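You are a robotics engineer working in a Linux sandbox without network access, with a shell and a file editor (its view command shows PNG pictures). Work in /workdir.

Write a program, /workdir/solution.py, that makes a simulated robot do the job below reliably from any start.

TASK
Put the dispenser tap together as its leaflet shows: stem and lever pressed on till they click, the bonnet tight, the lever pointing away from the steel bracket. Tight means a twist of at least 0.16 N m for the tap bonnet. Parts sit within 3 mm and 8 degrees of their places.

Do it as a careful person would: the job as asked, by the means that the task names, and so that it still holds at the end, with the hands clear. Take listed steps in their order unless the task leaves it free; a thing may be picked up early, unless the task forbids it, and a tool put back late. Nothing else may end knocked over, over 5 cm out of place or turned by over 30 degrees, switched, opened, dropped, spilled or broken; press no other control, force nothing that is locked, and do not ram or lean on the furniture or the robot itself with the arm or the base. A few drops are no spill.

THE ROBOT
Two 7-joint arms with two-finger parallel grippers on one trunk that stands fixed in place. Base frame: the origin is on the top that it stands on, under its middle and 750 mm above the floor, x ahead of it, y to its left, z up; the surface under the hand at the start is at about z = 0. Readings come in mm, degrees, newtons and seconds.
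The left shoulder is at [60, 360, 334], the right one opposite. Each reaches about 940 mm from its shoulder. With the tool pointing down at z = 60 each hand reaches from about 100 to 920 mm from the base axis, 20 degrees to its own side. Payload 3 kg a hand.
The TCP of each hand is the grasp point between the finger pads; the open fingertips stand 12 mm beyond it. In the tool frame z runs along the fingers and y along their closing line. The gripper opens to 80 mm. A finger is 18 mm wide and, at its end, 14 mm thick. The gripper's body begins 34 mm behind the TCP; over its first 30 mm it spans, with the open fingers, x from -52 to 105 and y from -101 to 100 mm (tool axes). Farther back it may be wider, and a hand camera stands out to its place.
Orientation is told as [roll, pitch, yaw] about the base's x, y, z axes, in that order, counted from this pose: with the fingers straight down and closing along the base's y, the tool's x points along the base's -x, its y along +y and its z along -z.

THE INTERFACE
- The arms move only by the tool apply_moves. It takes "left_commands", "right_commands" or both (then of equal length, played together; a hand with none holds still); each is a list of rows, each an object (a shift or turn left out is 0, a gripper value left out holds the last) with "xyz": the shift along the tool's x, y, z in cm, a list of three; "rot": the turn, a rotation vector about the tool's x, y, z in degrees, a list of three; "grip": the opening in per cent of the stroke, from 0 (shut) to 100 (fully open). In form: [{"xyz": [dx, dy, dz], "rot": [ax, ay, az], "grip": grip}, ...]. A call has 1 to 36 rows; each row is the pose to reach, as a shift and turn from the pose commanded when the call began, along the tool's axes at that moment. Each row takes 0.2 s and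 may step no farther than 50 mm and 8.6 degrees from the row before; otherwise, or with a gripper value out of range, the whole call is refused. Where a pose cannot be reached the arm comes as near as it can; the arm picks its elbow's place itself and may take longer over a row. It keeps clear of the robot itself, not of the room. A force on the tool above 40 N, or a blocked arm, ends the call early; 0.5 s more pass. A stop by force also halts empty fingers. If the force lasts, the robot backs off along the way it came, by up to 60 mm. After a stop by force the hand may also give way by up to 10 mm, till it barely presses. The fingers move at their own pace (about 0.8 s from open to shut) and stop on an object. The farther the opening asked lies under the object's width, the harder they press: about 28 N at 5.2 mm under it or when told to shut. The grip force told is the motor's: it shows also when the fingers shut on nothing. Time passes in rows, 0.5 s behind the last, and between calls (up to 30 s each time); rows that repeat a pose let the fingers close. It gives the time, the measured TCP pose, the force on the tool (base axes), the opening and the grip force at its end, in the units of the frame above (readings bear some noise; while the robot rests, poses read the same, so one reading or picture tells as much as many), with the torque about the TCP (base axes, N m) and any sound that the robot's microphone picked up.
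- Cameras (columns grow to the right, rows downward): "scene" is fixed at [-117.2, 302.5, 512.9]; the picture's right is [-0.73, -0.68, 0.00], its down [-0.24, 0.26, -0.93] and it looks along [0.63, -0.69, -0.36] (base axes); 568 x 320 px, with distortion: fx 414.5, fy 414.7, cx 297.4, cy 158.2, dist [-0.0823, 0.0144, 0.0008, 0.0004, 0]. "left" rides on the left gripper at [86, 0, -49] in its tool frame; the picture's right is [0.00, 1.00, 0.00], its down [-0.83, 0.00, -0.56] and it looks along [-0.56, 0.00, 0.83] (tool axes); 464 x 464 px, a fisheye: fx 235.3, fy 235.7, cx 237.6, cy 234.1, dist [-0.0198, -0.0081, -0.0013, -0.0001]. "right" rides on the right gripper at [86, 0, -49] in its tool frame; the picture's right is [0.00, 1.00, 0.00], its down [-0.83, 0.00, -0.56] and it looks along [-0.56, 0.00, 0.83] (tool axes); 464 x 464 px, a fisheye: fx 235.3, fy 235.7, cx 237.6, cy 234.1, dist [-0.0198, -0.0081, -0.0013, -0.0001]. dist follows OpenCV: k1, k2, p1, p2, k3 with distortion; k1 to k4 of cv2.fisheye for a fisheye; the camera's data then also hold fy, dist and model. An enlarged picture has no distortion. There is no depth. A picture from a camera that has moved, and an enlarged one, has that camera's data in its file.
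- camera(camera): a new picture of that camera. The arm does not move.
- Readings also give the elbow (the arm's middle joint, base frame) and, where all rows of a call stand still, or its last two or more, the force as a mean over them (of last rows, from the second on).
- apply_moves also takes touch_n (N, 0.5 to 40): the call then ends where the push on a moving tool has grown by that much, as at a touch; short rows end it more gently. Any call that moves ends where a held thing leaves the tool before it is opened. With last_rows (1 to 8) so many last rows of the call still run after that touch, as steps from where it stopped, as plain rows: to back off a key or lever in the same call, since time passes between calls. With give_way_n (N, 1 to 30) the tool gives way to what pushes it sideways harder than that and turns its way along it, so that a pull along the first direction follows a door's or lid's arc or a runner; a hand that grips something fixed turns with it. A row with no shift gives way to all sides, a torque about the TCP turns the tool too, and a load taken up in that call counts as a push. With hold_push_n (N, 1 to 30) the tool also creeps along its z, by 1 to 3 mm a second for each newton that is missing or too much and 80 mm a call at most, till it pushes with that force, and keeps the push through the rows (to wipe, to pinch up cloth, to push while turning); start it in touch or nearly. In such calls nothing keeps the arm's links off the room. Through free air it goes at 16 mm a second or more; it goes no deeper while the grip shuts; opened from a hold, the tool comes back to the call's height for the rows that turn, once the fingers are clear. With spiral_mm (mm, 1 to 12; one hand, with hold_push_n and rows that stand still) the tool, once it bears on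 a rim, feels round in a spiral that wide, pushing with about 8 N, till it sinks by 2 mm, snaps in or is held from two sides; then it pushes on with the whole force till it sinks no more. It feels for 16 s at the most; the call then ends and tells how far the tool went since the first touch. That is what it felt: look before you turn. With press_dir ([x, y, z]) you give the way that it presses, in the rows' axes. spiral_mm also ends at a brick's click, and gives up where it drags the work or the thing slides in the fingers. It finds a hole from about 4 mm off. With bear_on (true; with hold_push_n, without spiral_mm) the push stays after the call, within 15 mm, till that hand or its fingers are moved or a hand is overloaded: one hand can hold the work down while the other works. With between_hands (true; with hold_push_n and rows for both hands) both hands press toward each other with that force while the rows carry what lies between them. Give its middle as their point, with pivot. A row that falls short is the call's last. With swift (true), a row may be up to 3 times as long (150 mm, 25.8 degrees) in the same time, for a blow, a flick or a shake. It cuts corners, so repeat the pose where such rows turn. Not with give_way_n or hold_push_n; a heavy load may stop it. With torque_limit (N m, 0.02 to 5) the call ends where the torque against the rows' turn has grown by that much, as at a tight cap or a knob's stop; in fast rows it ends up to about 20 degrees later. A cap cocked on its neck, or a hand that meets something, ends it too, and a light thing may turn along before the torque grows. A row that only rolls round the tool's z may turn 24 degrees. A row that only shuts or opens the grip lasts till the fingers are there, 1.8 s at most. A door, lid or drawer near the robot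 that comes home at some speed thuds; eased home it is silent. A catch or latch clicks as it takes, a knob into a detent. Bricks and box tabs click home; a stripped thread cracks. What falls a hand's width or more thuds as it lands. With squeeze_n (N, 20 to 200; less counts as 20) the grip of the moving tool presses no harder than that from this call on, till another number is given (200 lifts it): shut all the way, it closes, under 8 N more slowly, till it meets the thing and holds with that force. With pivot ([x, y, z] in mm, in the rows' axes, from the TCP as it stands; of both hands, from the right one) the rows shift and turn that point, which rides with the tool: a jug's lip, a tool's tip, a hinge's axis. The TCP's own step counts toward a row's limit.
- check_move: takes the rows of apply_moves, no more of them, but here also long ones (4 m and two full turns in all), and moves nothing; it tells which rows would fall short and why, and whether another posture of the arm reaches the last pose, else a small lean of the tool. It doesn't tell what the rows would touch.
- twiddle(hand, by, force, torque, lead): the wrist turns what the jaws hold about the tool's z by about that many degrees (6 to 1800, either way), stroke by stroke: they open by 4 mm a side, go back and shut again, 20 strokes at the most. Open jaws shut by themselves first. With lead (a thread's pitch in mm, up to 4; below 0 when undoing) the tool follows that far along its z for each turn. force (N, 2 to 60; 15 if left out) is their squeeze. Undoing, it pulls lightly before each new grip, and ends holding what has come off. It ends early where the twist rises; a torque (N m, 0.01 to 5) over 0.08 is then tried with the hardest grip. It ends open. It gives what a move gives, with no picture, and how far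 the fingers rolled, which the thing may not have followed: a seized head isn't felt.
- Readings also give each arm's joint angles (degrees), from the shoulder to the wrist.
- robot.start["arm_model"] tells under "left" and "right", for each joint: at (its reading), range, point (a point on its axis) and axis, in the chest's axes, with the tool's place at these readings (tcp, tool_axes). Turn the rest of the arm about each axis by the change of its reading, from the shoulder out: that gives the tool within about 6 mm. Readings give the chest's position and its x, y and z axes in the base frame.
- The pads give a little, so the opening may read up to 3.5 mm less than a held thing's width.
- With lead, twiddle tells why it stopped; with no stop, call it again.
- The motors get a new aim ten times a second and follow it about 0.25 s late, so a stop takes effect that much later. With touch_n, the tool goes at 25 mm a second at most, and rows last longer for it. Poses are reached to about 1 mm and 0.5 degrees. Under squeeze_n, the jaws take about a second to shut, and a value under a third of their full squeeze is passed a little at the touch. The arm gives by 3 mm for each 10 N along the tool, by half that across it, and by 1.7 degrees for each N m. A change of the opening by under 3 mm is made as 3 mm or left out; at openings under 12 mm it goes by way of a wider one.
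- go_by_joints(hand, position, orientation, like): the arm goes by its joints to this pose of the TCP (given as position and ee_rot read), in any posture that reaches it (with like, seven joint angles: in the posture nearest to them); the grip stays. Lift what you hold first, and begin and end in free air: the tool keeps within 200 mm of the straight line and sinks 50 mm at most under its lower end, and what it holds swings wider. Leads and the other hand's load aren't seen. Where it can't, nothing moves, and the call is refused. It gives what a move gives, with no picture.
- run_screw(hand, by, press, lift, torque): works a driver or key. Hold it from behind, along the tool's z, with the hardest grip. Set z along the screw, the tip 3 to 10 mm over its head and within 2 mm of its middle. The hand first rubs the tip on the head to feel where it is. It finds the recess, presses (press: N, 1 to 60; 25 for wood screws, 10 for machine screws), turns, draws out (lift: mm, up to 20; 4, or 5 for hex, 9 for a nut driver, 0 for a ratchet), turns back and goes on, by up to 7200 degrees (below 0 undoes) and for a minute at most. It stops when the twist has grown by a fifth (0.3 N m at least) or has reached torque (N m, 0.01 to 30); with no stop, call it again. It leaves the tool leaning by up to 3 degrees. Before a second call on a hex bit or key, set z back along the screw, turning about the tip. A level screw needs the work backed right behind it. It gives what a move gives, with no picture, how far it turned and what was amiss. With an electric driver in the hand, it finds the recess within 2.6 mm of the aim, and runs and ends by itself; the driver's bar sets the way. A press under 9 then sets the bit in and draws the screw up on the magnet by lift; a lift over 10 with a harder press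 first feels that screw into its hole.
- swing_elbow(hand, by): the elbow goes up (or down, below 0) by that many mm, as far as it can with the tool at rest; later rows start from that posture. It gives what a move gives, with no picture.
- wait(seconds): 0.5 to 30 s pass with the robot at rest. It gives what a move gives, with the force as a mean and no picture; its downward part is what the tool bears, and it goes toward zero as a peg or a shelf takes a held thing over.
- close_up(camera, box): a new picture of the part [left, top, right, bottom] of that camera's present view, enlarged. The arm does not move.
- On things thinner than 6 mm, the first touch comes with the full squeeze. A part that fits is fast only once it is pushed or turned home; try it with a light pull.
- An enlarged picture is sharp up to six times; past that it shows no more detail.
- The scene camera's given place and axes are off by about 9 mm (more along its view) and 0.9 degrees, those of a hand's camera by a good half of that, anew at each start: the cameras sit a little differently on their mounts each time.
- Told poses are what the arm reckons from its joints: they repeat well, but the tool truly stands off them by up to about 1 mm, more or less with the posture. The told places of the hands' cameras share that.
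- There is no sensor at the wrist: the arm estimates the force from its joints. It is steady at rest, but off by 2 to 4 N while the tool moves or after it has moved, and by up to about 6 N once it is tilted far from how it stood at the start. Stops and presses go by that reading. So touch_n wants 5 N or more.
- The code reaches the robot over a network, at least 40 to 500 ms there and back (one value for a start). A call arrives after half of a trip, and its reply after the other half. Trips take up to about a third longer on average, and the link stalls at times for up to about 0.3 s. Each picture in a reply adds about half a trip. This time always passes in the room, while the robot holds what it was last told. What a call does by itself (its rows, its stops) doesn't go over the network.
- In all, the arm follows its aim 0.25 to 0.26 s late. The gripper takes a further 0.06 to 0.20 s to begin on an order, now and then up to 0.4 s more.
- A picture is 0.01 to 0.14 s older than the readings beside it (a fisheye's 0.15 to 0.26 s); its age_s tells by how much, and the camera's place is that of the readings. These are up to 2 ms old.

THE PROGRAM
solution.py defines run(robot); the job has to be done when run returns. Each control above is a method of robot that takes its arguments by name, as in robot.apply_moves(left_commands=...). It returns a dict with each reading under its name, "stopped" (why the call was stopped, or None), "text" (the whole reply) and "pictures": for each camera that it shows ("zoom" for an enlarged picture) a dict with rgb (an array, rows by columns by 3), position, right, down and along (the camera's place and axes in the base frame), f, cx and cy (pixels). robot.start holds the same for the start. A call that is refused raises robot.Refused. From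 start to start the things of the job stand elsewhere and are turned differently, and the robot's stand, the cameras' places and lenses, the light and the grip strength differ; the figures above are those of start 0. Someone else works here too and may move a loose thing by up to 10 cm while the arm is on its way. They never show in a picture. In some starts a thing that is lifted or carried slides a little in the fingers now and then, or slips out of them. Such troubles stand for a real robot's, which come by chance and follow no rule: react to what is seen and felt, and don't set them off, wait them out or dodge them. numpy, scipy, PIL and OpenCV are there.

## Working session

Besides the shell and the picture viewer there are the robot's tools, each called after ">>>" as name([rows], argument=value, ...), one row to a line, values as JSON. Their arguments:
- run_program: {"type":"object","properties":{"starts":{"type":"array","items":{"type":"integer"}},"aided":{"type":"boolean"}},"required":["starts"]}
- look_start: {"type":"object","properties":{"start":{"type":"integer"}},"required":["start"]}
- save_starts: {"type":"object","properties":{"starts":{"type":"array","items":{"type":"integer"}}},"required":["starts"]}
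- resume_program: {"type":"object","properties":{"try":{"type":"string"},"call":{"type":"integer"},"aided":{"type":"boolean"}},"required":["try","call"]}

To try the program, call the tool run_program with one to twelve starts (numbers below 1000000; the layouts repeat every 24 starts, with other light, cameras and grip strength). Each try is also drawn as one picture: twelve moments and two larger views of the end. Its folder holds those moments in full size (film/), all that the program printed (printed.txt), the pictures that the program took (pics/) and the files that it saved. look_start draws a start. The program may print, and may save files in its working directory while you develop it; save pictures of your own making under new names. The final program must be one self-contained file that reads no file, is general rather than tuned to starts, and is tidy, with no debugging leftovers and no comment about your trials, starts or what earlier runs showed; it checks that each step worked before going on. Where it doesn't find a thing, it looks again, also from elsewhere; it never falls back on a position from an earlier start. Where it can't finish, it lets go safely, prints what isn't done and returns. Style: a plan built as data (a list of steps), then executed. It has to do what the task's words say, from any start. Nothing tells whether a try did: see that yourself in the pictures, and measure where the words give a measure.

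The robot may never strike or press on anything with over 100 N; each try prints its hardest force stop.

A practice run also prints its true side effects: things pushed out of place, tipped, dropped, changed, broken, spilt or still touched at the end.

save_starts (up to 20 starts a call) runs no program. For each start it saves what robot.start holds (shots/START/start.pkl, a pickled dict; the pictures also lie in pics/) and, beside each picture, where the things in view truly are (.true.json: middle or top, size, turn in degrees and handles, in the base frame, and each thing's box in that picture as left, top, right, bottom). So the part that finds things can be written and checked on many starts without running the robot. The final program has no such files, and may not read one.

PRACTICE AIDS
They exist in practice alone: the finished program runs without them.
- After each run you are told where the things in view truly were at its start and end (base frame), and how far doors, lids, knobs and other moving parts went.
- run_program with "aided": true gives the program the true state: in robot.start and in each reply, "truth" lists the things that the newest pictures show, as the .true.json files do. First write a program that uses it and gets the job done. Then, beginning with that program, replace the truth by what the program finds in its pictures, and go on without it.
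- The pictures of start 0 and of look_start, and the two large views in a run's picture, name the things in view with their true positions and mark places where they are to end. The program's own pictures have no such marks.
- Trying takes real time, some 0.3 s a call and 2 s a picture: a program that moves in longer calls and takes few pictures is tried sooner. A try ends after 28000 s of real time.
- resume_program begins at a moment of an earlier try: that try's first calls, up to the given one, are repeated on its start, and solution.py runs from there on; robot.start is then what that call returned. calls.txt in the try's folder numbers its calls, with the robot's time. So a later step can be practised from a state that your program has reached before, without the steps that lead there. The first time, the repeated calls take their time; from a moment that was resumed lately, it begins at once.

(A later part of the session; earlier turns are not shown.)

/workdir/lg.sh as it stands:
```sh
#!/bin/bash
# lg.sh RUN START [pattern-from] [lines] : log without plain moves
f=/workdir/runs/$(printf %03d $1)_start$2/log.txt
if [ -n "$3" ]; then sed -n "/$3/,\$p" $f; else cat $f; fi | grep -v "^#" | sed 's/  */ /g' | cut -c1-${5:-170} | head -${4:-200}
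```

>>> run_program(starts=[60,61,62,66,68,70,71,52], aided=true)

```text
start 60: the program ran to its end; ended at 727 s after 567 calls; force stops 1, the hardest at 40 N; side effects: none; picture: runs/028_start60/film.png
truly, at the start (base frame, mm): seal cup middle [405.0, -179.0, 10.0], turned -180.0 degrees; tap spring middle [231.0, -212.0, 6.0], turned 132.0 degrees; valve stem middle [490.0, -363.0, 6.0], turned -100.0 degrees; tap bonnet middle [402.0, -428.0, 19.0], turned 159.0 degrees; blue tap lever middle [262.0, -459.0, 10.0], turned 97.0 degrees; mill spindle middle [403.0, 5.0, 68.0], turned -90.0 degrees; dispenser tap leaflet middle [636.0, -307.0, 133.0], turned -91.0 degrees; tap parts board middle [331.0, -433.0, 13.0], turned -89.0 degrees; spring collar middle [403.0, 59.0, 18.0], turned -90.0 degrees; domed nut middle [346.0, 2.0, 23.0], turned -90.0 degrees; thumb nut middle [346.0, 56.0, 21.0], turned -90.0 degrees; mill spring middle [403.0, 113.0, 20.0], turned -90.0 degrees; crank knob middle [290.0, 30.0, 29.0], turned -90.0 degrees; mill parts board middle [348.0, 85.0, 11.0], turned -90.0 degrees; thumb nut middle [346.0, 109.0, 21.0], turned -90.0 degrees; grind ring middle [406.0, 167.0, 21.0], turned -90.0 degrees
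truly, at the end (base frame, mm): seal cup middle [339.0, -215.0, 56.0], turned -104.0 degrees; valve stem middle [339.0, -215.0, 77.0], turned -23.0 degrees; tap bonnet middle [338.0, -215.0, 73.0], turned 42.0 degrees; blue tap lever middle [323.0, -215.0, 93.0], turned -90.0 degrees; hand mill leaflet middle [642.0, 330.0, 133.0], turned -90.0 degrees; mill spindle middle [403.0, 5.0, 68.0], turned -90.0 degrees; tap parts board middle [331.0, -433.0, 13.0], turned -89.0 degrees; dispenser tap leaflet middle [636.0, -307.0, 133.0], turned -91.0 degrees; domed nut middle [346.0, 2.0, 23.0], turned -90.0 degrees; crank knob middle [290.0, 30.0, 29.0], turned -90.0 degrees; mill case middle [333.0, 300.0, 69.0], turned -90.0 degrees; grind ring middle [406.0, 167.0, 21.0], turned -90.0 degrees; mill spring middle [403.0, 113.0, 20.0], turned -90.0 degrees; thumb nut middle [346.0, 56.0, 21.0], turned -90.0 degrees; cone burr middle [342.0, 165.0, 23.0], turned -90.0 degrees; spring collar middle [403.0, 59.0, 18.0], turned -90.0 degrees
The tap is assembled.

start 61: the program ran to its end; ended at 612 s after 525 calls; force stops 1, the hardest at 40 N; side effects: none; picture: runs/028_start61/film.png
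truly, at the start (base frame, mm): seal cup middle [236.0, -264.0, 10.0], turned -133.0 degrees; tap spring middle [300.0, -515.0, 6.0], turned -139.0 degrees; valve stem middle [412.0, -242.0, 6.0], turned 175.0 degrees; tap bonnet middle [439.0, -496.0, 10.0], turned -41.0 degrees; blue tap lever middle [258.0, -411.0, 6.0], turned -116.0 degrees; mill spindle middle [403.0, 5.0, 68.0], turned -90.0 degrees; tap parts board middle [348.0, -395.0, 13.0], turned -90.0 degrees; dispenser tap leaflet middle [596.0, -290.0, 133.0], turned -94.0 degrees; domed nut middle [346.0, 2.0, 23.0], turned -90.0 degrees; spring collar middle [403.0, 59.0, 18.0], turned -90.0 degrees; thumb nut middle [346.0, 56.0, 21.0], turned -90.0 degrees; crank knob middle [290.0, 30.0, 29.0], turned -90.0 degrees; mill spring middle [403.0, 113.0, 20.0], turned -90.0 degrees; thumb nut middle [346.0, 109.0, 21.0], turned -90.0 degrees; mill parts board middle [348.0, 85.0, 11.0], turned -90.0 degrees; grind ring middle [406.0, 167.0, 21.0], turned -90.0 degrees
truly, at the end (base frame, mm): seal cup middle [338.0, -215.0, 56.0], turned 151.0 degrees; tap spring middle [336.0, -216.0, 74.0], turned 147.0 degrees; valve stem middle [337.0, -215.0, 77.0], turned -66.0 degrees; tap bonnet middle [466.0, -509.0, 10.0], turned -48.0 degrees; blue tap lever middle [258.0, -411.0, 6.0], turned -116.0 degrees; tap parts board middle [348.0, -395.0, 13.0], turned -90.0 degrees; dispenser tap leaflet middle [596.0, -290.0, 133.0], turned -94.0 degrees; hand mill leaflet middle [642.0, 330.0, 133.0], turned -90.0 degrees; mill spindle middle [403.0, 5.0, 68.0], turned -90.0 degrees; domed nut middle [346.0, 2.0, 23.0], turned -90.0 degrees; crank knob middle [290.0, 30.0, 29.0], turned -90.0 degrees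; mill case middle [333.0, 300.0, 69.0], turned -90.0 degrees; grind ring middle [406.0, 167.0, 21.0], turned -90.0 degrees; mill spring middle [403.0, 113.0, 20.0], turned -90.0 degrees; thumb nut middle [346.0, 56.0, 21.0], turned -90.0 degrees; cone burr middle [342.0, 165.0, 23.0], turned -90.0 degrees
Not done: put the bonnet on the body; screw the bonnet tight; put the lever on the stem, pointing away from the bracket; press the lever till it clicks

start 62: the program ran to its end; ended at 2048 s after 1093 calls; force stops 0; side effects: none; picture: runs/028_start62/film.png
truly, at the start (base frame, mm): seal cup middle [372.0, -508.0, 10.0], turned -160.0 degrees; tap spring middle [263.0, -251.0, 6.0], turned 86.0 degrees; valve stem middle [252.0, -431.0, 6.0], turned -59.0 degrees; tap bonnet middle [242.0, -340.0, 10.0], turned 165.0 degrees; blue tap lever middle [448.0, -470.0, 6.0], turned 165.0 degrees; mill spindle middle [403.0, 5.0, 68.0], turned -90.0 degrees; tap parts board middle [371.0, -384.0, 13.0], turned -84.0 degrees; spring collar middle [403.0, 59.0, 18.0], turned -90.0 degrees; domed nut middle [346.0, 2.0, 23.0], turned -90.0 degrees; mill spring middle [403.0, 113.0, 20.0], turned -90.0 degrees; dispenser tap leaflet middle [610.0, -320.0, 133.0], turned -90.0 degrees; thumb nut middle [346.0, 56.0, 21.0], turned -90.0 degrees; thumb nut middle [346.0, 109.0, 21.0], turned -90.0 degrees; crank knob middle [290.0, 30.0, 29.0], turned -90.0 degrees; mill parts board middle [348.0, 85.0, 11.0], turned -90.0 degrees; grind ring middle [406.0, 167.0, 21.0], turned -90.0 degrees
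truly, at the end (base frame, mm): seal cup middle [339.0, -214.0, 56.0], turned -109.0 degrees; tap spring middle [338.0, -215.0, 74.0], turned 166.0 degrees; valve stem middle [339.0, -214.0, 77.0], turned -22.0 degrees; tap bonnet middle [338.0, -215.0, 73.0], turned 139.0 degrees; blue tap lever middle [240.0, -238.0, 6.0], turned 9.0 degrees; tap parts board middle [371.0, -384.0, 13.0], turned -84.0 degrees; hand mill leaflet middle [642.0, 330.0, 133.0], turned -90.0 degrees; dispenser tap leaflet middle [610.0, -320.0, 133.0], turned -90.0 degrees; mill spindle middle [403.0, 5.0, 68.0], turned -90.0 degrees; domed nut middle [346.0, 2.0, 23.0], turned -90.0 degrees; crank knob middle [290.0, 30.0, 29.0], turned -90.0 degrees; mill case middle [333.0, 300.0, 69.0], turned -90.0 degrees; grind ring middle [406.0, 167.0, 21.0], turned -90.0 degrees; mill spring middle [403.0, 113.0, 20.0], turned -90.0 degrees; thumb nut middle [346.0, 56.0, 21.0], turned -90.0 degrees; cone burr middle [342.0, 165.0, 23.0], turned -90.0 degrees
Not done: put the lever on the stem, pointing away from the bracket; press the lever till it clicks

start 66: the program ran to its end; ended at 589 s after 436 calls; force stops 0; side effects: none; picture: runs/028_start66/film.png
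truly, at the start (base frame, mm): seal cup middle [416.0, -250.0, 10.0], turned 121.0 degrees; tap spring middle [452.0, -306.0, 6.0], turned 17.0 degrees; valve stem middle [502.0, -493.0, 6.0], turned -42.0 degrees; tap bonnet middle [455.0, -356.0, 10.0], turned 55.0 degrees; blue tap lever middle [394.0, -483.0, 10.0], turned -169.0 degrees; dispenser tap leaflet middle [601.0, -229.0, 133.0], turned -88.0 degrees; tap parts board middle [348.0, -395.0, 13.0], turned -90.0 degrees; mill spindle middle [403.0, 5.0, 68.0], turned -90.0 degrees; spring collar middle [403.0, 59.0, 18.0], turned -90.0 degrees; mill spring middle [403.0, 113.0, 20.0], turned -90.0 degrees; hand mill leaflet middle [642.0, 330.0, 133.0], turned -90.0 degrees; domed nut middle [346.0, 2.0, 23.0], turned -90.0 degrees; grind ring middle [406.0, 167.0, 21.0], turned -90.0 degrees; thumb nut middle [346.0, 56.0, 21.0], turned -90.0 degrees; thumb nut middle [346.0, 109.0, 21.0], turned -90.0 degrees; mill parts board middle [348.0, 85.0, 11.0], turned -90.0 degrees
truly, at the end (base frame, mm): seal cup middle [338.0, -215.0, 56.0], turned 163.0 degrees; tap spring middle [339.0, -215.0, 74.0], turned -109.0 degrees; valve stem middle [338.0, -215.0, 77.0], turned -60.0 degrees; tap bonnet middle [338.0, -215.0, 73.0], turned -117.0 degrees; blue tap lever middle [322.0, -215.0, 93.0], turned -90.0 degrees; tap parts board middle [348.0, -395.0, 13.0], turned -90.0 degrees; dispenser tap leaflet middle [601.0, -229.0, 133.0], turned -88.0 degrees; hand mill leaflet middle [642.0, 330.0, 133.0], turned -90.0 degrees; mill spindle middle [403.0, 5.0, 68.0], turned -90.0 degrees; domed nut middle [346.0, 2.0, 23.0], turned -90.0 degrees; crank knob middle [290.0, 30.0, 29.0], turned -90.0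 degrees; mill case middle [333.0, 300.0, 69.0], turned -90.0 degrees; grind ring middle [406.0, 167.0, 21.0], turned -90.0 degrees; mill spring middle [403.0, 113.0, 20.0], turned -90.0 degrees; thumb nut middle [346.0, 56.0, 21.0], turned -90.0 degrees; cone burr middle [342.0, 165.0, 23.0], turned -90.0 degrees
The tap is assembled.

start 68: the program ran to its end; ended at 671 s after 503 calls; force stops 1, the hardest at 40 N; side effects: none; picture: runs/028_start68/film.png
truly, at the start (base frame, mm): seal cup middle [437.0, -226.0, 10.0], turned 168.0 degrees; tap spring middle [416.0, -273.0, 6.0], turned 120.0 degrees; valve stem middle [430.0, -485.0, 6.0], turned -165.0 degrees; tap bonnet middle [245.0, -405.0, 10.0], turned 95.0 degrees; blue tap lever middle [343.0, -507.0, 6.0], turned -135.0 degrees; mill spindle middle [403.0, 5.0, 68.0], turned -90.0 degrees; dispenser tap leaflet middle [604.0, -220.0, 133.0], turned -100.0 degrees; spring collar middle [403.0, 59.0, 18.0], turned -90.0 degrees; mill spring middle [403.0, 113.0, 20.0], turned -90.0 degrees; tap parts board middle [348.0, -395.0, 13.0], turned -90.0 degrees; domed nut middle [346.0, 2.0, 23.0], turned -90.0 degrees; grind ring middle [406.0, 167.0, 21.0], turned -90.0 degrees; thumb nut middle [346.0, 56.0, 21.0], turned -90.0 degrees; thumb nut middle [346.0, 109.0, 21.0], turned -90.0 degrees; mill parts board middle [348.0, 85.0, 11.0], turned -90.0 degrees; hand mill leaflet middle [642.0, 330.0, 133.0], turned -90.0 degrees
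truly, at the end (base frame, mm): seal cup middle [338.0, -215.0, 56.0], turned 178.0 degrees; tap spring middle [338.0, -215.0, 74.0], turned 146.0 degrees; valve stem middle [338.0, -215.0, 77.0], turned -24.0 degrees; tap bonnet middle [338.0, -215.0, 73.0], turned 132.0 degrees; blue tap lever middle [323.0, -215.0, 93.0], turned -89.0 degrees; tap parts board middle [349.0, -387.0, 13.0], turned -90.0 degrees; dispenser tap leaflet middle [604.0, -220.0, 133.0], turned -100.0 degrees; hand mill leaflet middle [642.0, 330.0, 133.0], turned -90.0 degrees; mill spindle middle [403.0, 5.0, 68.0], turned -90.0 degrees; domed nut middle [346.0, 2.0, 23.0], turned -90.0 degrees; crank knob middle [290.0, 30.0, 29.0], turned -90.0 degrees; mill case middle [333.0, 300.0, 69.0], turned -90.0 degrees; grind ring middle [406.0, 167.0, 21.0], turned -90.0 degrees; mill spring middle [403.0, 113.0, 20.0], turned -90.0 degrees; thumb nut middle [346.0, 56.0, 21.0], turned -90.0 degrees; cone burr middle [342.0, 165.0, 23.0], turned -90.0 degrees
The tap is assembled.

start 70: the program ran to its end; ended at 532 s after 489 calls; force stops 0; side effects: none; picture: runs/028_start70/film.png
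truly, at the start (base frame, mm): seal cup middle [425.0, -309.0, 10.0], turned 1.0 degrees; tap spring middle [420.0, -616.0, 6.0], turned 156.0 degrees; valve stem middle [437.0, -502.0, 6.0], turned -36.0 degrees; tap bonnet middle [270.0, -608.0, 10.0], turned -149.0 degrees; blue tap lever middle [327.0, -357.0, 7.0], turned 154.0 degrees; mill spindle middle [403.0, -95.0, 68.0], turned -90.0 degrees; dispenser tap leaflet middle [577.0, -336.0, 133.0], turned -86.0 degrees; mill spring middle [403.0, 13.0, 20.0], turned -90.0 degrees; spring collar middle [403.0, -41.0, 18.0], turned -90.0 degrees; grind ring middle [406.0, 67.0, 21.0], turned -90.0 degrees; tap parts board middle [348.0, -495.0, 13.0], turned -90.0 degrees; thumb nut middle [346.0, 9.0, 21.0], turned -90.0 degrees; thumb nut middle [346.0, -44.0, 21.0], turned -90.0 degrees; domed nut middle [346.0, -98.0, 23.0], turned -90.0 degrees; cone burr middle [342.0, 65.0, 23.0], turned -90.0 degrees; mill parts board middle [348.0, -15.0, 11.0], turned -90.0 degrees
truly, at the end (base frame, mm): seal cup middle [338.0, -314.0, 56.0], turned 166.0 degrees; tap spring middle [496.0, -570.0, 6.0], turned 178.0 degrees; valve stem middle [338.0, -314.0, 77.0], turned -132.0 degrees; tap bonnet middle [270.0, -608.0, 10.0], turned -149.0 degrees; blue tap lever middle [327.0, -357.0, 7.0], turned 154.0 degrees; mill spindle middle [403.0, -95.0, 68.0], turned -90.0 degrees; domed nut middle [346.0, -98.0, 23.0], turned -90.0 degrees; crank knob middle [290.0, -70.0, 29.0], turned -90.0 degrees; dispenser tap leaflet middle [577.0, -336.0, 133.0], turned -86.0 degrees; hand mill leaflet middle [642.0, 230.0, 133.0], turned -90.0 degrees; thumb nut middle [346.0, -44.0, 21.0], turned -90.0 degrees; spring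 collar middle [403.0, -41.0, 18.0], turned -90.0 degrees; mill parts board middle [348.0, -15.0, 11.0], turned -90.0 degrees; thumb nut middle [346.0, 9.0, 21.0], turned -90.0 degrees; mill spring middle [403.0, 13.0, 20.0], turned -90.0 degrees; tap parts board middle [348.0, -495.0, 13.0], turned -90.0 degrees
Not done: put the spring over the stem; put the bonnet on the body; screw the bonnet tight; put the lever on the stem, pointing away from the bracket; press the lever till it clicks

start 71: the program ran to its end; ended at 790 s after 535 calls; force stops 3, the hardest at 40 N; side effects: none; picture: runs/028_start71/film.png
truly, at the start (base frame, mm): seal cup middle [401.0, -511.0, 10.0], turned -46.0 degrees; tap spring middle [402.0, -360.0, 20.0], turned -157.0 degrees; valve stem middle [241.0, -302.0, 6.0], turned -57.0 degrees; tap bonnet middle [258.0, -466.0, 10.0], turned 4.0 degrees; blue tap lever middle [239.0, -414.0, 6.0], turned -96.0 degrees; dispenser tap leaflet middle [542.0, -268.0, 133.0], turned -86.0 degrees; mill spindle middle [403.0, 5.0, 68.0], turned -90.0 degrees; spring collar middle [403.0, 59.0, 18.0], turned -90.0 degrees; tap parts board middle [348.0, -395.0, 13.0], turned -90.0 degrees; domed nut middle [346.0, 2.0, 23.0], turned -90.0 degrees; thumb nut middle [346.0, 56.0, 21.0], turned -90.0 degrees; mill spring middle [403.0, 113.0, 20.0], turned -90.0 degrees; crank knob middle [290.0, 30.0, 29.0], turned -90.0 degrees; mill parts board middle [348.0, 85.0, 11.0], turned -90.0 degrees; thumb nut middle [346.0, 109.0, 21.0], turned -90.0 degrees; grind ring middle [406.0, 167.0, 21.0], turned -90.0 degrees
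truly, at the end (base frame, mm): seal cup middle [339.0, -215.0, 56.0], turned -163.0 degrees; tap spring middle [339.0, -215.0, 74.0], turned 167.0 degrees; tap bonnet middle [338.0, -215.0, 73.0], turned 133.0 degrees; blue tap lever middle [323.0, -215.0, 93.0], turned -90.0 degrees; dispenser tap leaflet middle [578.0, -263.0, 133.0], turned -85.0 degrees; hand mill leaflet middle [642.0, 330.0, 133.0], turned -90.0 degrees; mill spindle middle [403.0, 5.0, 68.0], turned -90.0 degrees; tap parts board middle [347.0, -435.0, 13.0], turned -105.0 degrees; domed nut middle [346.0, 2.0, 23.0], turned -90.0 degrees; crank knob middle [290.0, 30.0, 29.0], turned -90.0 degrees; mill case middle [333.0, 300.0, 69.0], turned -90.0 degrees; grind ring middle [406.0, 167.0, 21.0], turned -90.0 degrees; mill spring middle [403.0, 113.0, 20.0], turned -90.0 degrees; thumb nut middle [346.0, 56.0, 21.0], turned -90.0 degrees; cone burr middle [342.0, 165.0, 23.0], turned -90.0 degrees; spring collar middle [403.0, 59.0, 18.0], turned -90.0 degrees
The tap is assembled.

start 52: the program ran to its end; ended at 672 s after 452 calls; force stops 1, the hardest at 40 N; side effects: none; picture: runs/028_start52/film.png
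truly, at the start (base frame, mm): seal cup middle [462.0, -384.0, 10.0], turned 177.0 degrees; tap spring middle [324.0, -397.0, 20.0], turned -131.0 degrees; valve stem middle [441.0, -309.0, 6.0], turned 139.0 degrees; tap bonnet middle [246.0, -476.0, 10.0], turned -46.0 degrees; blue tap lever middle [349.0, -279.0, 6.0], turned 85.0 degrees; mill spindle middle [403.0, 5.0, 68.0], turned -90.0 degrees; tap parts board middle [348.0, -395.0, 13.0], turned -90.0 degrees; dispenser tap leaflet middle [599.0, -202.0, 133.0], turned -88.0 degrees; spring collar middle [403.0, 59.0, 18.0], turned -90.0 degrees; domed nut middle [346.0, 2.0, 23.0], turned -90.0 degrees; thumb nut middle [346.0, 56.0, 21.0], turned -90.0 degrees; mill spring middle [403.0, 113.0, 20.0], turned -90.0 degrees; crank knob middle [290.0, 30.0, 29.0], turned -90.0 degrees; thumb nut middle [346.0, 109.0, 21.0], turned -90.0 degrees; mill parts board middle [348.0, 85.0, 11.0], turned -90.0 degrees; grind ring middle [406.0, 167.0, 21.0], turned -90.0 degrees
truly, at the end (base frame, mm): seal cup middle [338.0, -214.0, 56.0], turned -175.0 degrees; tap spring middle [338.0, -214.0, 74.0], turned -46.0 degrees; valve stem middle [338.0, -214.0, 77.0], turned -116.0 degrees; tap bonnet middle [338.0, -215.0, 73.0], turned 40.0 degrees; blue tap lever middle [323.0, -214.0, 93.0], turned -90.0 degrees; tap parts board middle [348.0, -395.0, 13.0], turned -90.0 degrees; dispenser tap leaflet middle [599.0, -202.0, 133.0], turned -88.0 degrees; hand mill leaflet middle [642.0, 330.0, 133.0], turned -90.0 degrees; mill spindle middle [403.0, 5.0, 68.0], turned -90.0 degrees; domed nut middle [346.0, 2.0, 23.0], turned -90.0 degrees; crank knob middle [290.0, 30.0, 29.0], turned -90.0 degrees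; mill case middle [333.0, 300.0, 69.0], turned -90.0 degrees; grind ring middle [406.0, 167.0, 21.0], turned -90.0 degrees; mill spring middle [403.0, 113.0, 20.0], turned -90.0 degrees; thumb nut middle [346.0, 56.0, 21.0], turned -90.0 degrees; cone burr middle [342.0, 165.0, 23.0], turned -90.0 degrees
The tap is assembled.
```

```bash
cd /workdir; ./lg.sh 28 61 "STEP put the bonnet" 90 175 | grep -v "^ *\(lever\|spring\|stem\|seal cup\) mid" | uniq | sed 's/While trying to put the bonnet on the body/FAIL/' | head -60
```

```text
STEP put the bonnet on the body call 217 cpu 63
PICK bonnet cost 50 point [-5. 0.2 20.2] w 30.262948908897222 rough pitch -20 lean 27 goal [ 431.4 -495.4 26.5] open 42.9 q [ 55. 28. -56. 151. 142. 13. -62.] 11s
 o21 look bonnet mid [ 439.3 -495.5 10.5] tilt 0.0 az -76 yaw -14.4 sup 0.97 TRUE [439.0, -496.0, 10.0] tilt 0
 o22 look bonnet mid [ 439.1 -495.6 10.4] tilt 0.1 az -87 yaw -3.5 sup 0.93 TRUE [439.0, -496.0, 10.0] tilt 0
FAIL: the bonnet is not in the fingers
SURVEY tap [ 338.1 -215.2 0.2] board [ 348.7 -395.6 -0.5] 
 bonnet mid [ 446.5 -502.4 10.4] tilt 0.0 az -35 yaw 2.2 TRUE [446.0, -501.0, 10.0] tilt 0
PICK bonnet cost 61 point [-6.9 4.5 22. ] w 27.212836029906 rough pitch 46 lean 47 goal [ 442.8 -489.6 28.3] open 56.2 q [ 60. 29. -60. 154. -146. 23. 34.] 13s
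 o23 look bonnet mid [ 446. -500.7 10.5] tilt 0.1 az -149 yaw 1.6 sup 0.99 TRUE [446.0, -501.0, 10.0] tilt 0
 o24 look bonnet mid [ 445.9 -501.2 10.5] tilt 0.2 az -125 yaw 17.9 sup 1.00 TRUE [446.0, -501.0, 10.0] tilt 0
FAIL: the bonnet is not in the fingers
SURVEY tap [ 338.1 -215.2 0.2] board [ 348.3 -395.5 -0.8] 
 bonnet mid [ 459. -507.9 10.4] tilt 0.0 az 67 yaw -1.7 TRUE [459.0, -507.0, 10.0] tilt 0
PICK NONE bonnet mid [ 459. -507.9 10.4] tilt 0.0 az 67 yaw -1.7
FAIL: the hand has no room round the bonnet
SURVEY tap [ 338.1 -215.2 0.2] board [ 348.4 -395.6 -0.8] 
 bonnet mid [ 459. -507.8 10.4] tilt 0.0 az 47 yaw -1.3 TRUE [459.0, -507.0, 10.0] tilt 0
PICK bonnet cost 76 point [-11.7 -0.4 22.9] w 18.92077599285736 rough pitch -27 lean 37 goal [ 448.5 -504. 31. ] open 42.3 q [ 77. 54. -66. 156. 149. 30. -39.] 11s
 o25 look bonnet mid [ 459.1 -506.7 10.4] tilt 0.0 az -120 yaw -1.7 sup 0.90 TRUE [459.0, -507.0, 10.0] tilt 0
 o26 look bonnet mid [ 459.3 -506.8 10.4] tilt 0.1 az -95 yaw 15.8 sup 0.86 TRUE [459.0, -507.0, 10.0] tilt 0
FAIL: the bonnet is not in the fingers
SURVEY tap [ 338.1 -215.2 0.2] board [ 348.6 -395.7 -0.1] 
 bonnet mid [ 465.8 -510.1 10.6] tilt 0.0 az 134 yaw -0.6 TRUE [466.0, -509.0, 10.0] tilt 0
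PICK NONE bonnet mid [ 465.8 -510.1 10.6] tilt 0.0 az 134 yaw -0.6
FAIL: the hand has no room round the bonnet
SURVEY tap [ 338.1 -215.2 0.2] board [ 348.5 -395.4 -0.5] 
 bonnet mid [ 465.9 -509.7 10.4] tilt 0.0 az 128 yaw -1.6 TRUE [466.0, -509.0, 10.0] tilt 0
PICK NONE bonnet mid [ 465.9 -509.7 10.4] tilt 0.0 az 128 yaw -1.6
FAIL: the hand has no room round the bonnet
SURVEY tap [ 338.1 -215.2 0.2] board [ 348.4 -395.4 -0.4] 
 bonnet mid [ 465.6 -509.8 10.5] tilt 0.0 az 60 yaw -0.7 TRUE [466.0, -509.0, 10.0] tilt 0
PICK NONE bonnet mid [ 465.6 -509.8 10.5] tilt 0.0 az 60 yaw -0.7
FAIL: the hand has no room round the bonnet
SURVEY tap [ 338.1 -215.2 0.2] board [ 348.5 -395.5 -0.9] 
 bonnet mid [ 465.8 -509.8 10.4] tilt 0.0 az 113 yaw -1.3 TRUE [466.0, -509.0, 10.0] tilt 0
PICK NONE bonnet mid [ 465.8 -509.8 10.4] tilt 0.0 az 113 yaw -1.3
FAIL: the hand has no room round the bonnet
SURVEY tap [ 338.1 -215.2 0.2] board [ 348.4 -395.7 -0.5] 
 bonnet mid [ 465.7 -509.9 10.5] tilt 0.0 az 48 yaw -0.7 TRUE [466.0, -509.0, 10.0] tilt 0
PICK NONE bonnet mid [ 465.7 -509.9 10.5] tilt 0.0 az 48 yaw -0.7
FAIL: the hand has no room round the bonnet
SURVEY tap [ 338.1 -215.2 0.2] board [ 348.6 -395.5 -0.1] 
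 bonnet mid [ 465.9 -509.9 10.5] tilt 0.0 az 91 yaw -2.3 TRUE [466.0, -509.0, 10.0] tilt 0
PICK NONE bonnet mid [ 465.9 -509.9 10.5] tilt 0.0 az 91 yaw -2.3
FAIL: the hand has no room round the bonnet
STEP take the hand away call 519 cpu 184
END call 521 cpu 184
```

```bash
cd /workdir && ./lg.sh 28 70 "STEP put the spring" 120 175 | grep -v "^ *\(lever\|bonnet\|stem\|seal cup\) mid" | uniq | sed 's/While trying to put the spring over the stem/FAIL/' | head -50
```

```text
STEP put the spring over the stem call 202 cpu 56
PICK spring cost 37 point [ 4. -0.4 5.7] w 12.36210488425003 rough pitch 68 lean 23 goal [ 422.8 -607. 16.9] open 23.0 q [ 38. 37. -53. 149. 42. 8. 48.] 10s
 o16 look spring mid [ 420. -615.7 6.5] tilt 90.0 az 1 yaw -96.5 sup 0.72 TRUE [420.0, -616.0, 6.0] tilt 0
PICK spring cost 37 point [4.6 0.2 5.7] w 13.84506072011511 rough pitch 62 lean 29 goal [ 420.9 -612.6 17.2] open 24.2 q [ 34. 34. -57. 152. -9. 6. 94.] 8s
 o17 look spring mid [ 420. -617.3 6.5] tilt 90.0 az -3 yaw -19.6 sup 0.24 TRUE [496.0, -570.0, 6.0] tilt 0
FAIL: the spring is not where it was
SURVEY tap [ 338.2 -314.6 -0.5] board [ 349.5 -494.5 -1.2] 
 spring mid [ 497.6 -570.4 5.7] tilt 0.0 az -66 yaw 0.6 TRUE [496.0, -570.0, 6.0] tilt 0
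PICK NONE spring mid [ 497.6 -570.4 5.7] tilt 0.0 az -66 yaw 0.6
FAIL: the hand has no room round the spring
SURVEY tap [ 338.2 -314.6 -0.5] board [ 349.1 -494.3 -1.2] 
 spring mid [ 494.4 -567.4 5.7] tilt 0.0 az 154 yaw -0.6 TRUE [496.0, -570.0, 6.0] tilt 0
PICK spring cost 78 point [-10.4 -0.6 11.7] w 12.347363902332894 rough pitch -18 lean 19 goal [ 479.7 -537.2 17. ] open 79.5 q [-46. 21. 20. 154. -1. -11. -32.] 11s
 o18 look spring mid [ 496.2 -570.6 5.7] tilt 0.0 az -139 yaw 5.8 sup 0.85 TRUE [496.0, -570.0, 6.0] tilt 0
 o19 look spring mid [ 497. -570.9 5.8] tilt 0.0 az -145 yaw 1.0 sup 0.79 TRUE [496.0, -570.0, 6.0] tilt 0
PICK NONE spring mid [ 497. -570.9 5.8] tilt 0.0 az -145 yaw -0.6
FAIL: the hand has no room round the spring
SURVEY tap [ 338.2 -314.6 -0.5] board [ 349.2 -494.4 -1.1] 
 spring mid [ 494.4 -567.6 5.8] tilt 0.0 az -89 yaw 2.2 TRUE [496.0, -570.0, 6.0] tilt 0
PICK NONE spring mid [ 494.4 -567.6 5.8] tilt 0.0 az -89 yaw 2.2
FAIL: the hand has no room round the spring
SURVEY tap [ 338.2 -314.6 -0.5] board [ 349.2 -494.6 -1.4] 
 spring mid [ 494.8 -567.5 6.3] tilt 20.0 az -44 yaw 4.2 TRUE [496.0, -570.0, 6.0] tilt 0
PICK spring cost 61 point [-3.7 3.9 14.7] w 6.585591895098961 rough pitch -10 lean 11 goal [ 472.9 -545.8 20.1] open 79.3 q [ -23. 17. 4. 149. 40. 5. -103.] 8s
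 o20 look spring mid [ 495.1 -570.6 6.3] tilt 20.0 az -22 yaw 26.2 sup 0.62 TRUE [496.0, -570.0, 6.0] tilt 0
 o21 look spring mid [ 497.1 -570. 6.3] tilt 20.0 az -2 yaw 24.8 sup 0.59 TRUE [496.0, -570.0, 6.0] tilt 0
PICK NONE spring mid [ 497.1 -570. 6.3] tilt 20.0 az -2 yaw 5.3
FAIL: the hand has no room round the spring
SURVEY tap [ 338.2 -314.6 -0.5] board [ 349. -494.9 -1.9] 
 spring mid [ 497.1 -570.4 1. ] tilt 7.4 az -98 yaw -0.7 TRUE [496.0, -570.0, 6.0] tilt 0
PICK NONE spring mid [ 497.1 -570.4 1. ] tilt 7.4 az -98 yaw -0.7
FAIL: the hand has no room round the spring
SURVEY tap [ 338.2 -314.6 -0.5] board [ 349.2 -494.6 -1.2] 
 spring mid [ 497.8 -570.5 5.7] tilt 0.0 az -96 yaw 1.2 TRUE [496.0, -570.0, 6.0] tilt 0
PICK NONE spring mid [ 497.8 -570.5 5.7] tilt 0.0 az -96 yaw 1.2
FAIL: the hand has no room round the spring
SURVEY tap [ 338.2 -314.6 -0.5] board [ 349.3 -494.6 -1.1] 
 spring mid [ 494.3 -567.5 5.7] tilt 0.0 az -34 yaw -1.4 TRUE [496.0, -570.0, 6.0] tilt 0
PICK NONE spring mid [ 494.3 -567.5 5.7] tilt 0.0 az -34 yaw -1.4
FAIL: the hand has no room round the spring
SURVEY tap [ 338.2 -314.6 -0.5] board [ 349.2 -494.7 -0.8] 
 spring mid [ 497.4 -570.3 5.7] tilt 0.0 az 95 yaw 0.4 TRUE [496.0, -570.0, 6.0] tilt 0
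PICK NONE spring mid [ 497.4 -570.3 5.7] tilt 0.0 az 95 yaw 0.4
FAIL: the hand has no room round the spring
SURVEY tap [ 338.2 -314.6 -0.5] board [ 349.2 -494.4 -0.7] 
 spring mid [ 497.7 -569.9 0.8] tilt 27.0 az -49 yaw -52.4 TRUE [496.0, -570.0, 6.0] tilt 0
PICK NONE spring mid [ 497.7 -569.9 0.8] tilt 27.0 az -49 yaw -52.4
FAIL: the hand has no room round the spring
STEP take the hand away call 484 cpu 187
END call 486 cpu 187
```

```bash
cd /workdir && wc -l src/* && cat mk.sh lg.sh lf.sh && cat src/a_core.py src/b_models.py
```

```text
   178 src/a_core.py
   146 src/b_models.py
   185 src/c_vision.py
    86 src/d_kinematics.py
    88 src/e_collision.py
    92 src/g_arm.py
    69 src/h_eye.py
   397 src/i_survey.py
   366 src/j_plan.py
   402 src/k_hand.py
    37 src/l_job.py
  2046 total
#!/bin/bash
# mk.sh [extra files]: builds solution.py
cd /workdir; cat src/[a-z]_*.py "$@" > solution.py; python3 -m py_compile solution.py
#!/bin/bash
# lg.sh RUN START [pattern-from] [lines] : log without plain moves
f=/workdir/runs/$(printf %03d $1)_start$2/log.txt
if [ -n "$3" ]; then sed -n "/$3/,\$p" $f; else cat $f; fi | grep -v "^#" | sed 's/  */ /g' | cut -c1-${5:-170} | head -${4:-200}
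#!/bin/bash
# lf.sh RUN START pattern-from lines : full log
sed -n "/$3/,\$p" /workdir/runs/$(printf %03d $1)_start$2/log.txt | sed 's/  */ /g' | cut -c1-${5:-170} | head -$4
"""Assembles the dispenser tap: seal cup, stem, spring, bonnet, lever.

Lengths are mm, angles degrees, poses 4x4 matrices in the robot's base frame.
"""
import functools
import itertools

import cv2
import numpy as np
from scipy import ndimage
from scipy.spatial import ConvexHull
from scipy.spatial.transform import Rotation

X, Y, Z = np.eye(3)


class Failed(Exception):
    """A step did not work out."""


# ---------------------------------------------------------------- geometry

def unit(v):
    v = np.asarray(v, float)
    return v / np.maximum(np.linalg.norm(v, axis=-1, keepdims=True), 1e-12)


def turn(vector):
    return Rotation.from_rotvec(np.asarray(vector, float), degrees=True).as_matrix()


def turn_of(matrix):
    return Rotation.from_matrix(matrix).as_rotvec(degrees=True)


def pose(place=(0, 0, 0), axes=np.eye(3)):
    out = np.eye(4)
    out[:3, :3], out[:3, 3] = axes, place
    return out


def inverse(frame):
    return pose(-frame[:3, :3].T @ frame[:3, 3], frame[:3, :3].T)


def carry(frame, points):
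    return np.asarray(points, float) @ frame[:3, :3].T + frame[:3, 3]


def carry_each(frames, points):
    return points @ frames[:, :3, :3].transpose(0, 2, 1) + frames[:, None, :3, 3]


def shifted(frame, by):
    return pose(frame[:3, 3] + by, frame[:3, :3])


def nudged(frame, step):
    """The pose shifted by step[:3] and turned by step[3:] about its own origin (outer axes)."""
    return pose(frame[:3, 3] + step[:3], turn(step[3:]) @ frame[:3, :3])


def pivoted(frame, point, axes):
    """The pose turned about a point."""
    return pose(point, axes) @ shifted(frame, -np.asarray(point))


def spun(frame, degrees):
    """The pose turned about its own z."""
    return frame @ pose(axes=turn(degrees * Z))


def difference(start, goal):
    """The step by which one pose is nudged into the other."""
    return np.r_[goal[:3, 3] - start[:3, 3], turn_of(goal[:3, :3] @ start[:3, :3].T)]


def angle(a, b):
    return float(np.degrees(np.arccos(np.clip(unit(a) @ unit(b), -1, 1))))


def swing(a, b):
    """The smallest turn that takes direction a to direction b."""
    axis = np.cross(a, b)
    if np.linalg.norm(axis) < 1e-9:
        axis = np.cross(a, X if abs(unit(a)[0]) < 0.9 else Y)
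    return turn(unit(axis) * angle(a, b))


def heading(yaw):
    return np.array([np.cos(np.radians(yaw)), np.sin(np.radians(yaw)), 0.0])


def yaw_of(v):
    return float(np.degrees(np.arctan2(v[1], v[0])))


def wrap(degrees):
    return (degrees + 180) % 360 - 180


def box(xs, ys, zs):
    return np.array(list(itertools.product(xs, ys, zs)), float)


def lathe(*profile, sides=40):
    """Points of a round body about z, from (radius, height) pairs."""
    a = np.arange(sides) * 2 * np.pi / sides
    return np.vstack([np.c_[r * np.cos(a), r * np.sin(a), np.full(sides, z)] for r, z in profile])


def skin(spacing, *clouds):
    """Points spread over the faces of convex solids."""
    points = []
    for cloud in clouds:
        for a, b, c in cloud[ConvexHull(cloud).simplices]:
            count = int(3 * max(np.linalg.norm(e) for e in (b - a, c - b, a - c)) / spacing) + 1
            u, v = np.array([(i, j) for i in range(count + 1) for j in range(count + 1 - i)]).T / count
            points.append(a + np.outer(u, b - a) + np.outer(v, c - a))
    corners = np.vstack(clouds)
    points = np.vstack(points)
    return np.vstack([corners, points[np.unique((points / spacing).round(), axis=0, return_index=True)[1]]])


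class Shape:
    """A union of convex solids, each given by points, with samples along its edges."""

    def __init__(self, *clouds, spacing=None):
        self.clouds = [np.asarray(c, float) for c in clouds]
        self.points = np.vstack(self.clouds)
        hulls = [ConvexHull(c) for c in self.clouds]
        self.planes = [np.unique(h.equations.round(4) + 0.0, axis=0) for h in hulls]
        if spacing:
            self._sample_edges(hulls, spacing)

    def _sample_edges(self, hulls, spacing):
        rows = []
        for index, hull in enumerate(hulls):
            for face, neighbours in enumerate(hull.neighbors):
                for k, other in enumerate(neighbours):
                    n1, n2 = hull.equations[face, :3], hull.equations[other, :3]
                    if other < face or n1 @ n2 > 0.99999:
                        continue
                    a, b = hull.points[np.delete(hull.simplices[face], k)]
                    length = np.linalg.norm(b - a)
                    count = int(np.ceil(length / spacing))
                    rows += [[*(a + (b - a) * (i + 0.5) / count), *((b - a) / length), *n1, *n2,
                              length / count, index] for i in range(count)]
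        rows = np.array(rows)
        self.at, self.along, self.n1, self.n2 = (rows[:, i:i + 3] for i in (0, 3, 6, 9))
        self.length, self.owner = rows[:, 12], rows[:, 13]
        self.sharp = (self.n1 * self.n2).sum(1) < 0.88

    def distance(self, points):
        """A lower bound on each point's distance from the shape; below zero inside."""
        return np.min([(points @ p[:, :3].T + p[:, 3]).max(-1) for p in self.planes], axis=0)

    def hides(self, eye, points, owner=None):
        """Which of the points cannot be seen from the eye."""
        hidden = np.zeros(len(points), bool)
        for index, p in enumerate(self.planes):
            start = p[:, :3] @ eye + p[:, 3] + 0.02
            slope = (points - eye) @ p[:, :3].T
            t = -start / np.where(abs(slope) < 1e-9, 1e-9, slope)
            enter = np.where(slope < 0, t, 0).max(1)
            leave = np.where(slope >= 0, t, 1).min(1)
            cut = enter < np.minimum(leave, 1)
            hidden |= cut if owner is None else cut & (owner != index)
        return hidden

    def seen(self, view, frame):
        """Points, directions and lengths of the edges that the view should show of it at that pose."""
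        eye = carry(inverse(frame), view.eye)
        front1, front2 = ((normals * (eye - self.at)).sum(1) > 0 for normals in (self.n1, self.n2))
        shown = np.flatnonzero((front1 != front2) | (self.sharp & front1))
        shown = shown[~self.hides(eye, self.at[shown], self.owner[shown])]
        shown = shown[view.shows(carry(frame, self.at[shown]))]
        return self.at[shown], self.along[shown], self.length[shown]


# ---------------------------------------------------------------- the things of the job

def ring(radius, height, outward=1):
    """A hole's rim, drawn as a thin disc that stands just proud of the face around it."""
    return lathe((radius, height - 0.1 * outward), (radius, height + 0.05 * outward))


def paddle():
    a = np.radians(np.arange(0, 91, 15))
    outline = np.vstack([np.c_[34 + 5.9 * np.cos(a), s * (5 + 5.9 * np.sin(a))] for s in (1, -1)] + [(6, 7), (6, -7)])
    return np.array([(x, y, z) for x, y in outline for z in (13, 17.05)])


def along_x(points, height):
    return points[:, ::-1] + Z * height


RIM = 70.6
# The tap's frame: origin on the table under the bore, x toward the bracket's upright.
TAP = Shape(lathe((8, 37.3), (14, 43), (14, RIM)), ring(11.9, RIM), lathe((5.4, 17.6), (6.4, 37.4), sides=24),
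            box((42.1, 44.9), (-29.8, 29.8), (0, 66)), box((-24.8, 44.9), (-29.8, 29.8), (0, 2.4)),
            box((-11.7, 11.7), (-51.7, 51.7), (0, 2.39)), along_x(lathe((8, 5), (8, 42.1), sides=24), 50),
            along_x(lathe((13.9, 37), (13.9, 42.1)), 50), *[lathe((5, 2.4), (5, 3.3), sides=20) + y * Y for y in (-42, 42)],
            spacing=1.5)
TAP_BULK = (lathe((8, 17), (14, 43), (14, RIM), sides=16), box((42, 45), (-30, 30), (0, 66)),
            box((0, 42), (-8, 8), (42, 58)), box((37, 64), (-14, 14), (36, 64)), box((-25, 45), (-30, 30), (0, 2.5)),
            box((-12, 12), (-52, 52), (0, 2.5)), *[lathe((6, 0), (6, 5), sides=8) + y * Y for y in (-42, 42)])
# What the body hides of a part that sits in its bore.
BORE = Shape(lathe((11.9, 37), (11.9, 65.5)))
BOARD_TOP = 14.0
PEGS = [lathe((4, BOARD_TOP), (4, 26), sides=16) + (x, y, 0) for x, y in ((51.4, -40), (32.5, -13.2), (50.8, 31.3))]
BOARD = Shape(box((-82.5, 82.5), (-60, 60), (0, BOARD_TOP)), ring(10.3, BOARD_TOP) + (-54.9, 29.9, 0),
              ring(3.7, BOARD_TOP) + (0.3, 29.9, 0), *PEGS, spacing=2.5)
# The leaflet's frame: origin in the middle of its front foot, x toward its back.
LEAFLET = Shape(np.vstack([box([0], (-210, 210), [0]), box([96], (-210, 210), [265]), box([192], (-210, 210), [0])]), spacing=6)
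LEAFLET_BULK = np.vstack([box((0, 192), (-210, 210), [0]), box((94, 98), (-210, 210), [265])])


class Grip:
    """A way to hold a part: the point held and the tool's pose in the part's frame, the width held and a cost.

    give: how far short of that pose the fingers may stay. twists: how far askew they may close.
    In a rough grip the part may sit anyhow, so it is good only for taking the part to a roomier place.
    """

    def __init__(self, point, tool, width, cost=0.0, give=3, twists=(0,), rough=False):
        self.point, self.tool, self.width, self.cost = np.array(point, float), tool, width, cost
        self.give, self.twists, self.rough = give, twists, rough

    def like(self, tool):
        """The same grip as it has truly come about."""
        return Grip(self.point, tool, self.width, give=self.give, rough=self.rough)


def grip_at(point, closing, pitch, depth, width, cost, aside=0, **options):
    """A grip on a point that lies depth beyond the TCP and aside of it, the fingers pitched about their closing line."""
    fingers = turn(pitch * closing) @ (-Z if abs(closing[2]) < 0.5 else X)
    axes = np.c_[np.cross(closing, fingers), closing, fingers]
    cost += abs(aside) / 2 + (pitch % 15 > 0)
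    return Grip(point, pose(point - axes @ (aside, 0, depth), axes), width, cost, **options)


class Part:
    """A loose part. Its frame's z is its axis, pointing up when it sits in the tap.

    Heights of its origin in the tap: seat when it is home, landing where it first comes to rest, brink where it
    is about to enter, and entered once it is surely in. fall: how far above its landing it may be let go.
    rests: which way is up, in its own frame, as it lies on a table; handiest first.
    sure: the share of its edges that fits in a good sighting. sway: how far a picture may correct its slant.
    soft: how far under its width the fingers close, if they are not to shut hard.
    """

    def __init__(self, name, solids, marks, heights, fall, rests, grips, sure, round_=True, sway=2.0, soft=None, clicks=False):
        self.name, self.fall, self.grips, self.sure, self.sway = name, fall, grips, sure, sway
        self.seat, self.landing, self.entered, self.brink = heights
        self.rests, self.round, self.soft, self.clicks = [unit(up) for up in rests], round_, soft, clicks
        self.shape = Shape(*solids, *marks, spacing=0.8)
        self.bulk = [cloud if len(cloud) % 40 else cloud[::2] for cloud in solids]
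        self.skin = skin(2, *self.bulk)
        self.middle = (self.shape.points.min(0) + self.shape.points.max(0)) / 2
        self.top = self.shape.points[:, 2].max()
        self.radius = np.linalg.norm(self.shape.points - self.middle, axis=1).max()

    def lying(self, axes, place):
        """Its pose with those axes, its middle over the place and its lowest point level with it."""
        x, y, _ = place - axes @ self.middle
        return pose((x, y, place[2] - (self.shape.points @ axes[2]).min()), axes)

    def resting(self, up, yaws, place):
        """Its poses at the place with that side up, as far as they differ."""
        yaws = yaws[:1] if self.round and abs(up[2]) > 0.99 else yaws
        return [self.lying(turn(yaw * Z) @ swing(up, Z), place) for yaw in yaws]

    def squeezed(self, axis, opening):
        """Its shape between the fingers, which close along that axis of its own."""
        if self.soft is None:
            return self.shape
        share = max(1 - opening / np.ptp(self.shape.points @ axis), 0)
        return Shape(*[c - share * np.outer((c - self.middle) @ axis, axis) for c in self.shape.clouds], spacing=0.8)

    def unspun(self, frame, like):
        """The same pose to this part, but turned about its axis as the other one is."""
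        return pose(frame[:3, 3], swing(like[:3, 2], frame[:3, 2]) @ like[:3, :3]) if self.round else frame


def leaning(degrees):
    return turn(-degrees * Y) @ Z


PITCHES = range(-175, 181, 5)
ASKEW = (0, -10, 10, -20, 20, -30, 30, -40, 40)


def round_grips(height, depth, width, cost=0, give=5):
    return [grip_at(height * Z, Y, pitch, depth, width, cost + abs(pitch) / 10, aside, give=give)
            for pitch in PITCHES for aside in (0, -5, 5)]


def stem_grips():
    return [grip_at(height * Z, Y, pitch, 7.5, 7, cost + abs(abs(pitch) - 85) / 8, twists=ASKEW)
            for height, cost in ((27, 0), (31, 1.5), (36, 4)) for pitch in PITCHES]


def lever_grips():
    """By the hub, where the paddle leaves the pads ten degrees of play, or by its two faces."""
    places = [((0, 0, 10), heading(90 + by), 17.9, abs(by) / 6, dict(give=8, twists={0, by, 2 * by, 3 * by}))
              for by in (0, -10, 10)] + [((0, 0, 9), Z, 18.1, 5, dict(twists=ASKEW[:3]))]
    return [grip_at(np.array(point), side * closing, pitch, 6, width, cost + abs(pitch) / 10, aside, **options)
            for point, closing, width, cost, options in places
            for side in (1, -1) for pitch in PITCHES for aside in (0, -5, 5)]


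CUP = Part("seal cup", [lathe((5.8, 0), (9.9, 5.8), (9.9, 20))], [ring(4.8, 20)], heights=(46, 46, 67.5, RIM), fall=20,
           rests=[Z, X, -Z], grips=round_grips(17, 7, 19.8, give=3) + round_grips(9, 7, 19.8, 2), sure=0.65, sway=1, soft=5)
STEM = Part("stem", [lathe((2.55, 0), (3.5, 1.22), (3.5, 8.8), sides=24), lathe((7.48, 8.83), (7.48, 10.9)),
                     lathe((3.5, 10.93), (3.5, 37.8), (2.55, 39.04), sides=24)], [], heights=(57.2, 58, 62, RIM), fall=0,
            rests=[leaning(98.4)], grips=stem_grips(), sure=0.52, clicks=True)
SPRING = Part("spring", [lathe((6, 0), (6.5, 0.7), (6.5, 11.4))], [ring(5.35, 11.4), ring(5.35, 0, -1)],
              heights=(68, 68, 90, 96), fall=12, rests=[Z, X], grips=round_grips(7.5, 7, 13.6), sure=0.55, sway=0.2)
BONNET = Part("bonnet", [lathe((18, 0), (18, 13.1), (11.5, 20.8))], [ring(3.9, 20.8), ring(14.3, 0, -1)],
              heights=(63.3, 67.8, 73, 96), fall=3, rests=[Z, X, -Z], grips=round_grips(8, 5, 36), sure=0.6)
LEVER = Part("lever", [lathe((8.95, 0), (8.95, 17.1), (8, 18.1)), paddle()], [ring(4, 0, -1)], heights=(84.2, 85.3, 90, 96),
             fall=2, rests=[leaning(22), Y, -Y, -Z], grips=lever_grips(), sure=0.6, round_=False, clicks=True)
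PARTS = (CUP, STEM, SPRING, BONNET, LEVER)
```

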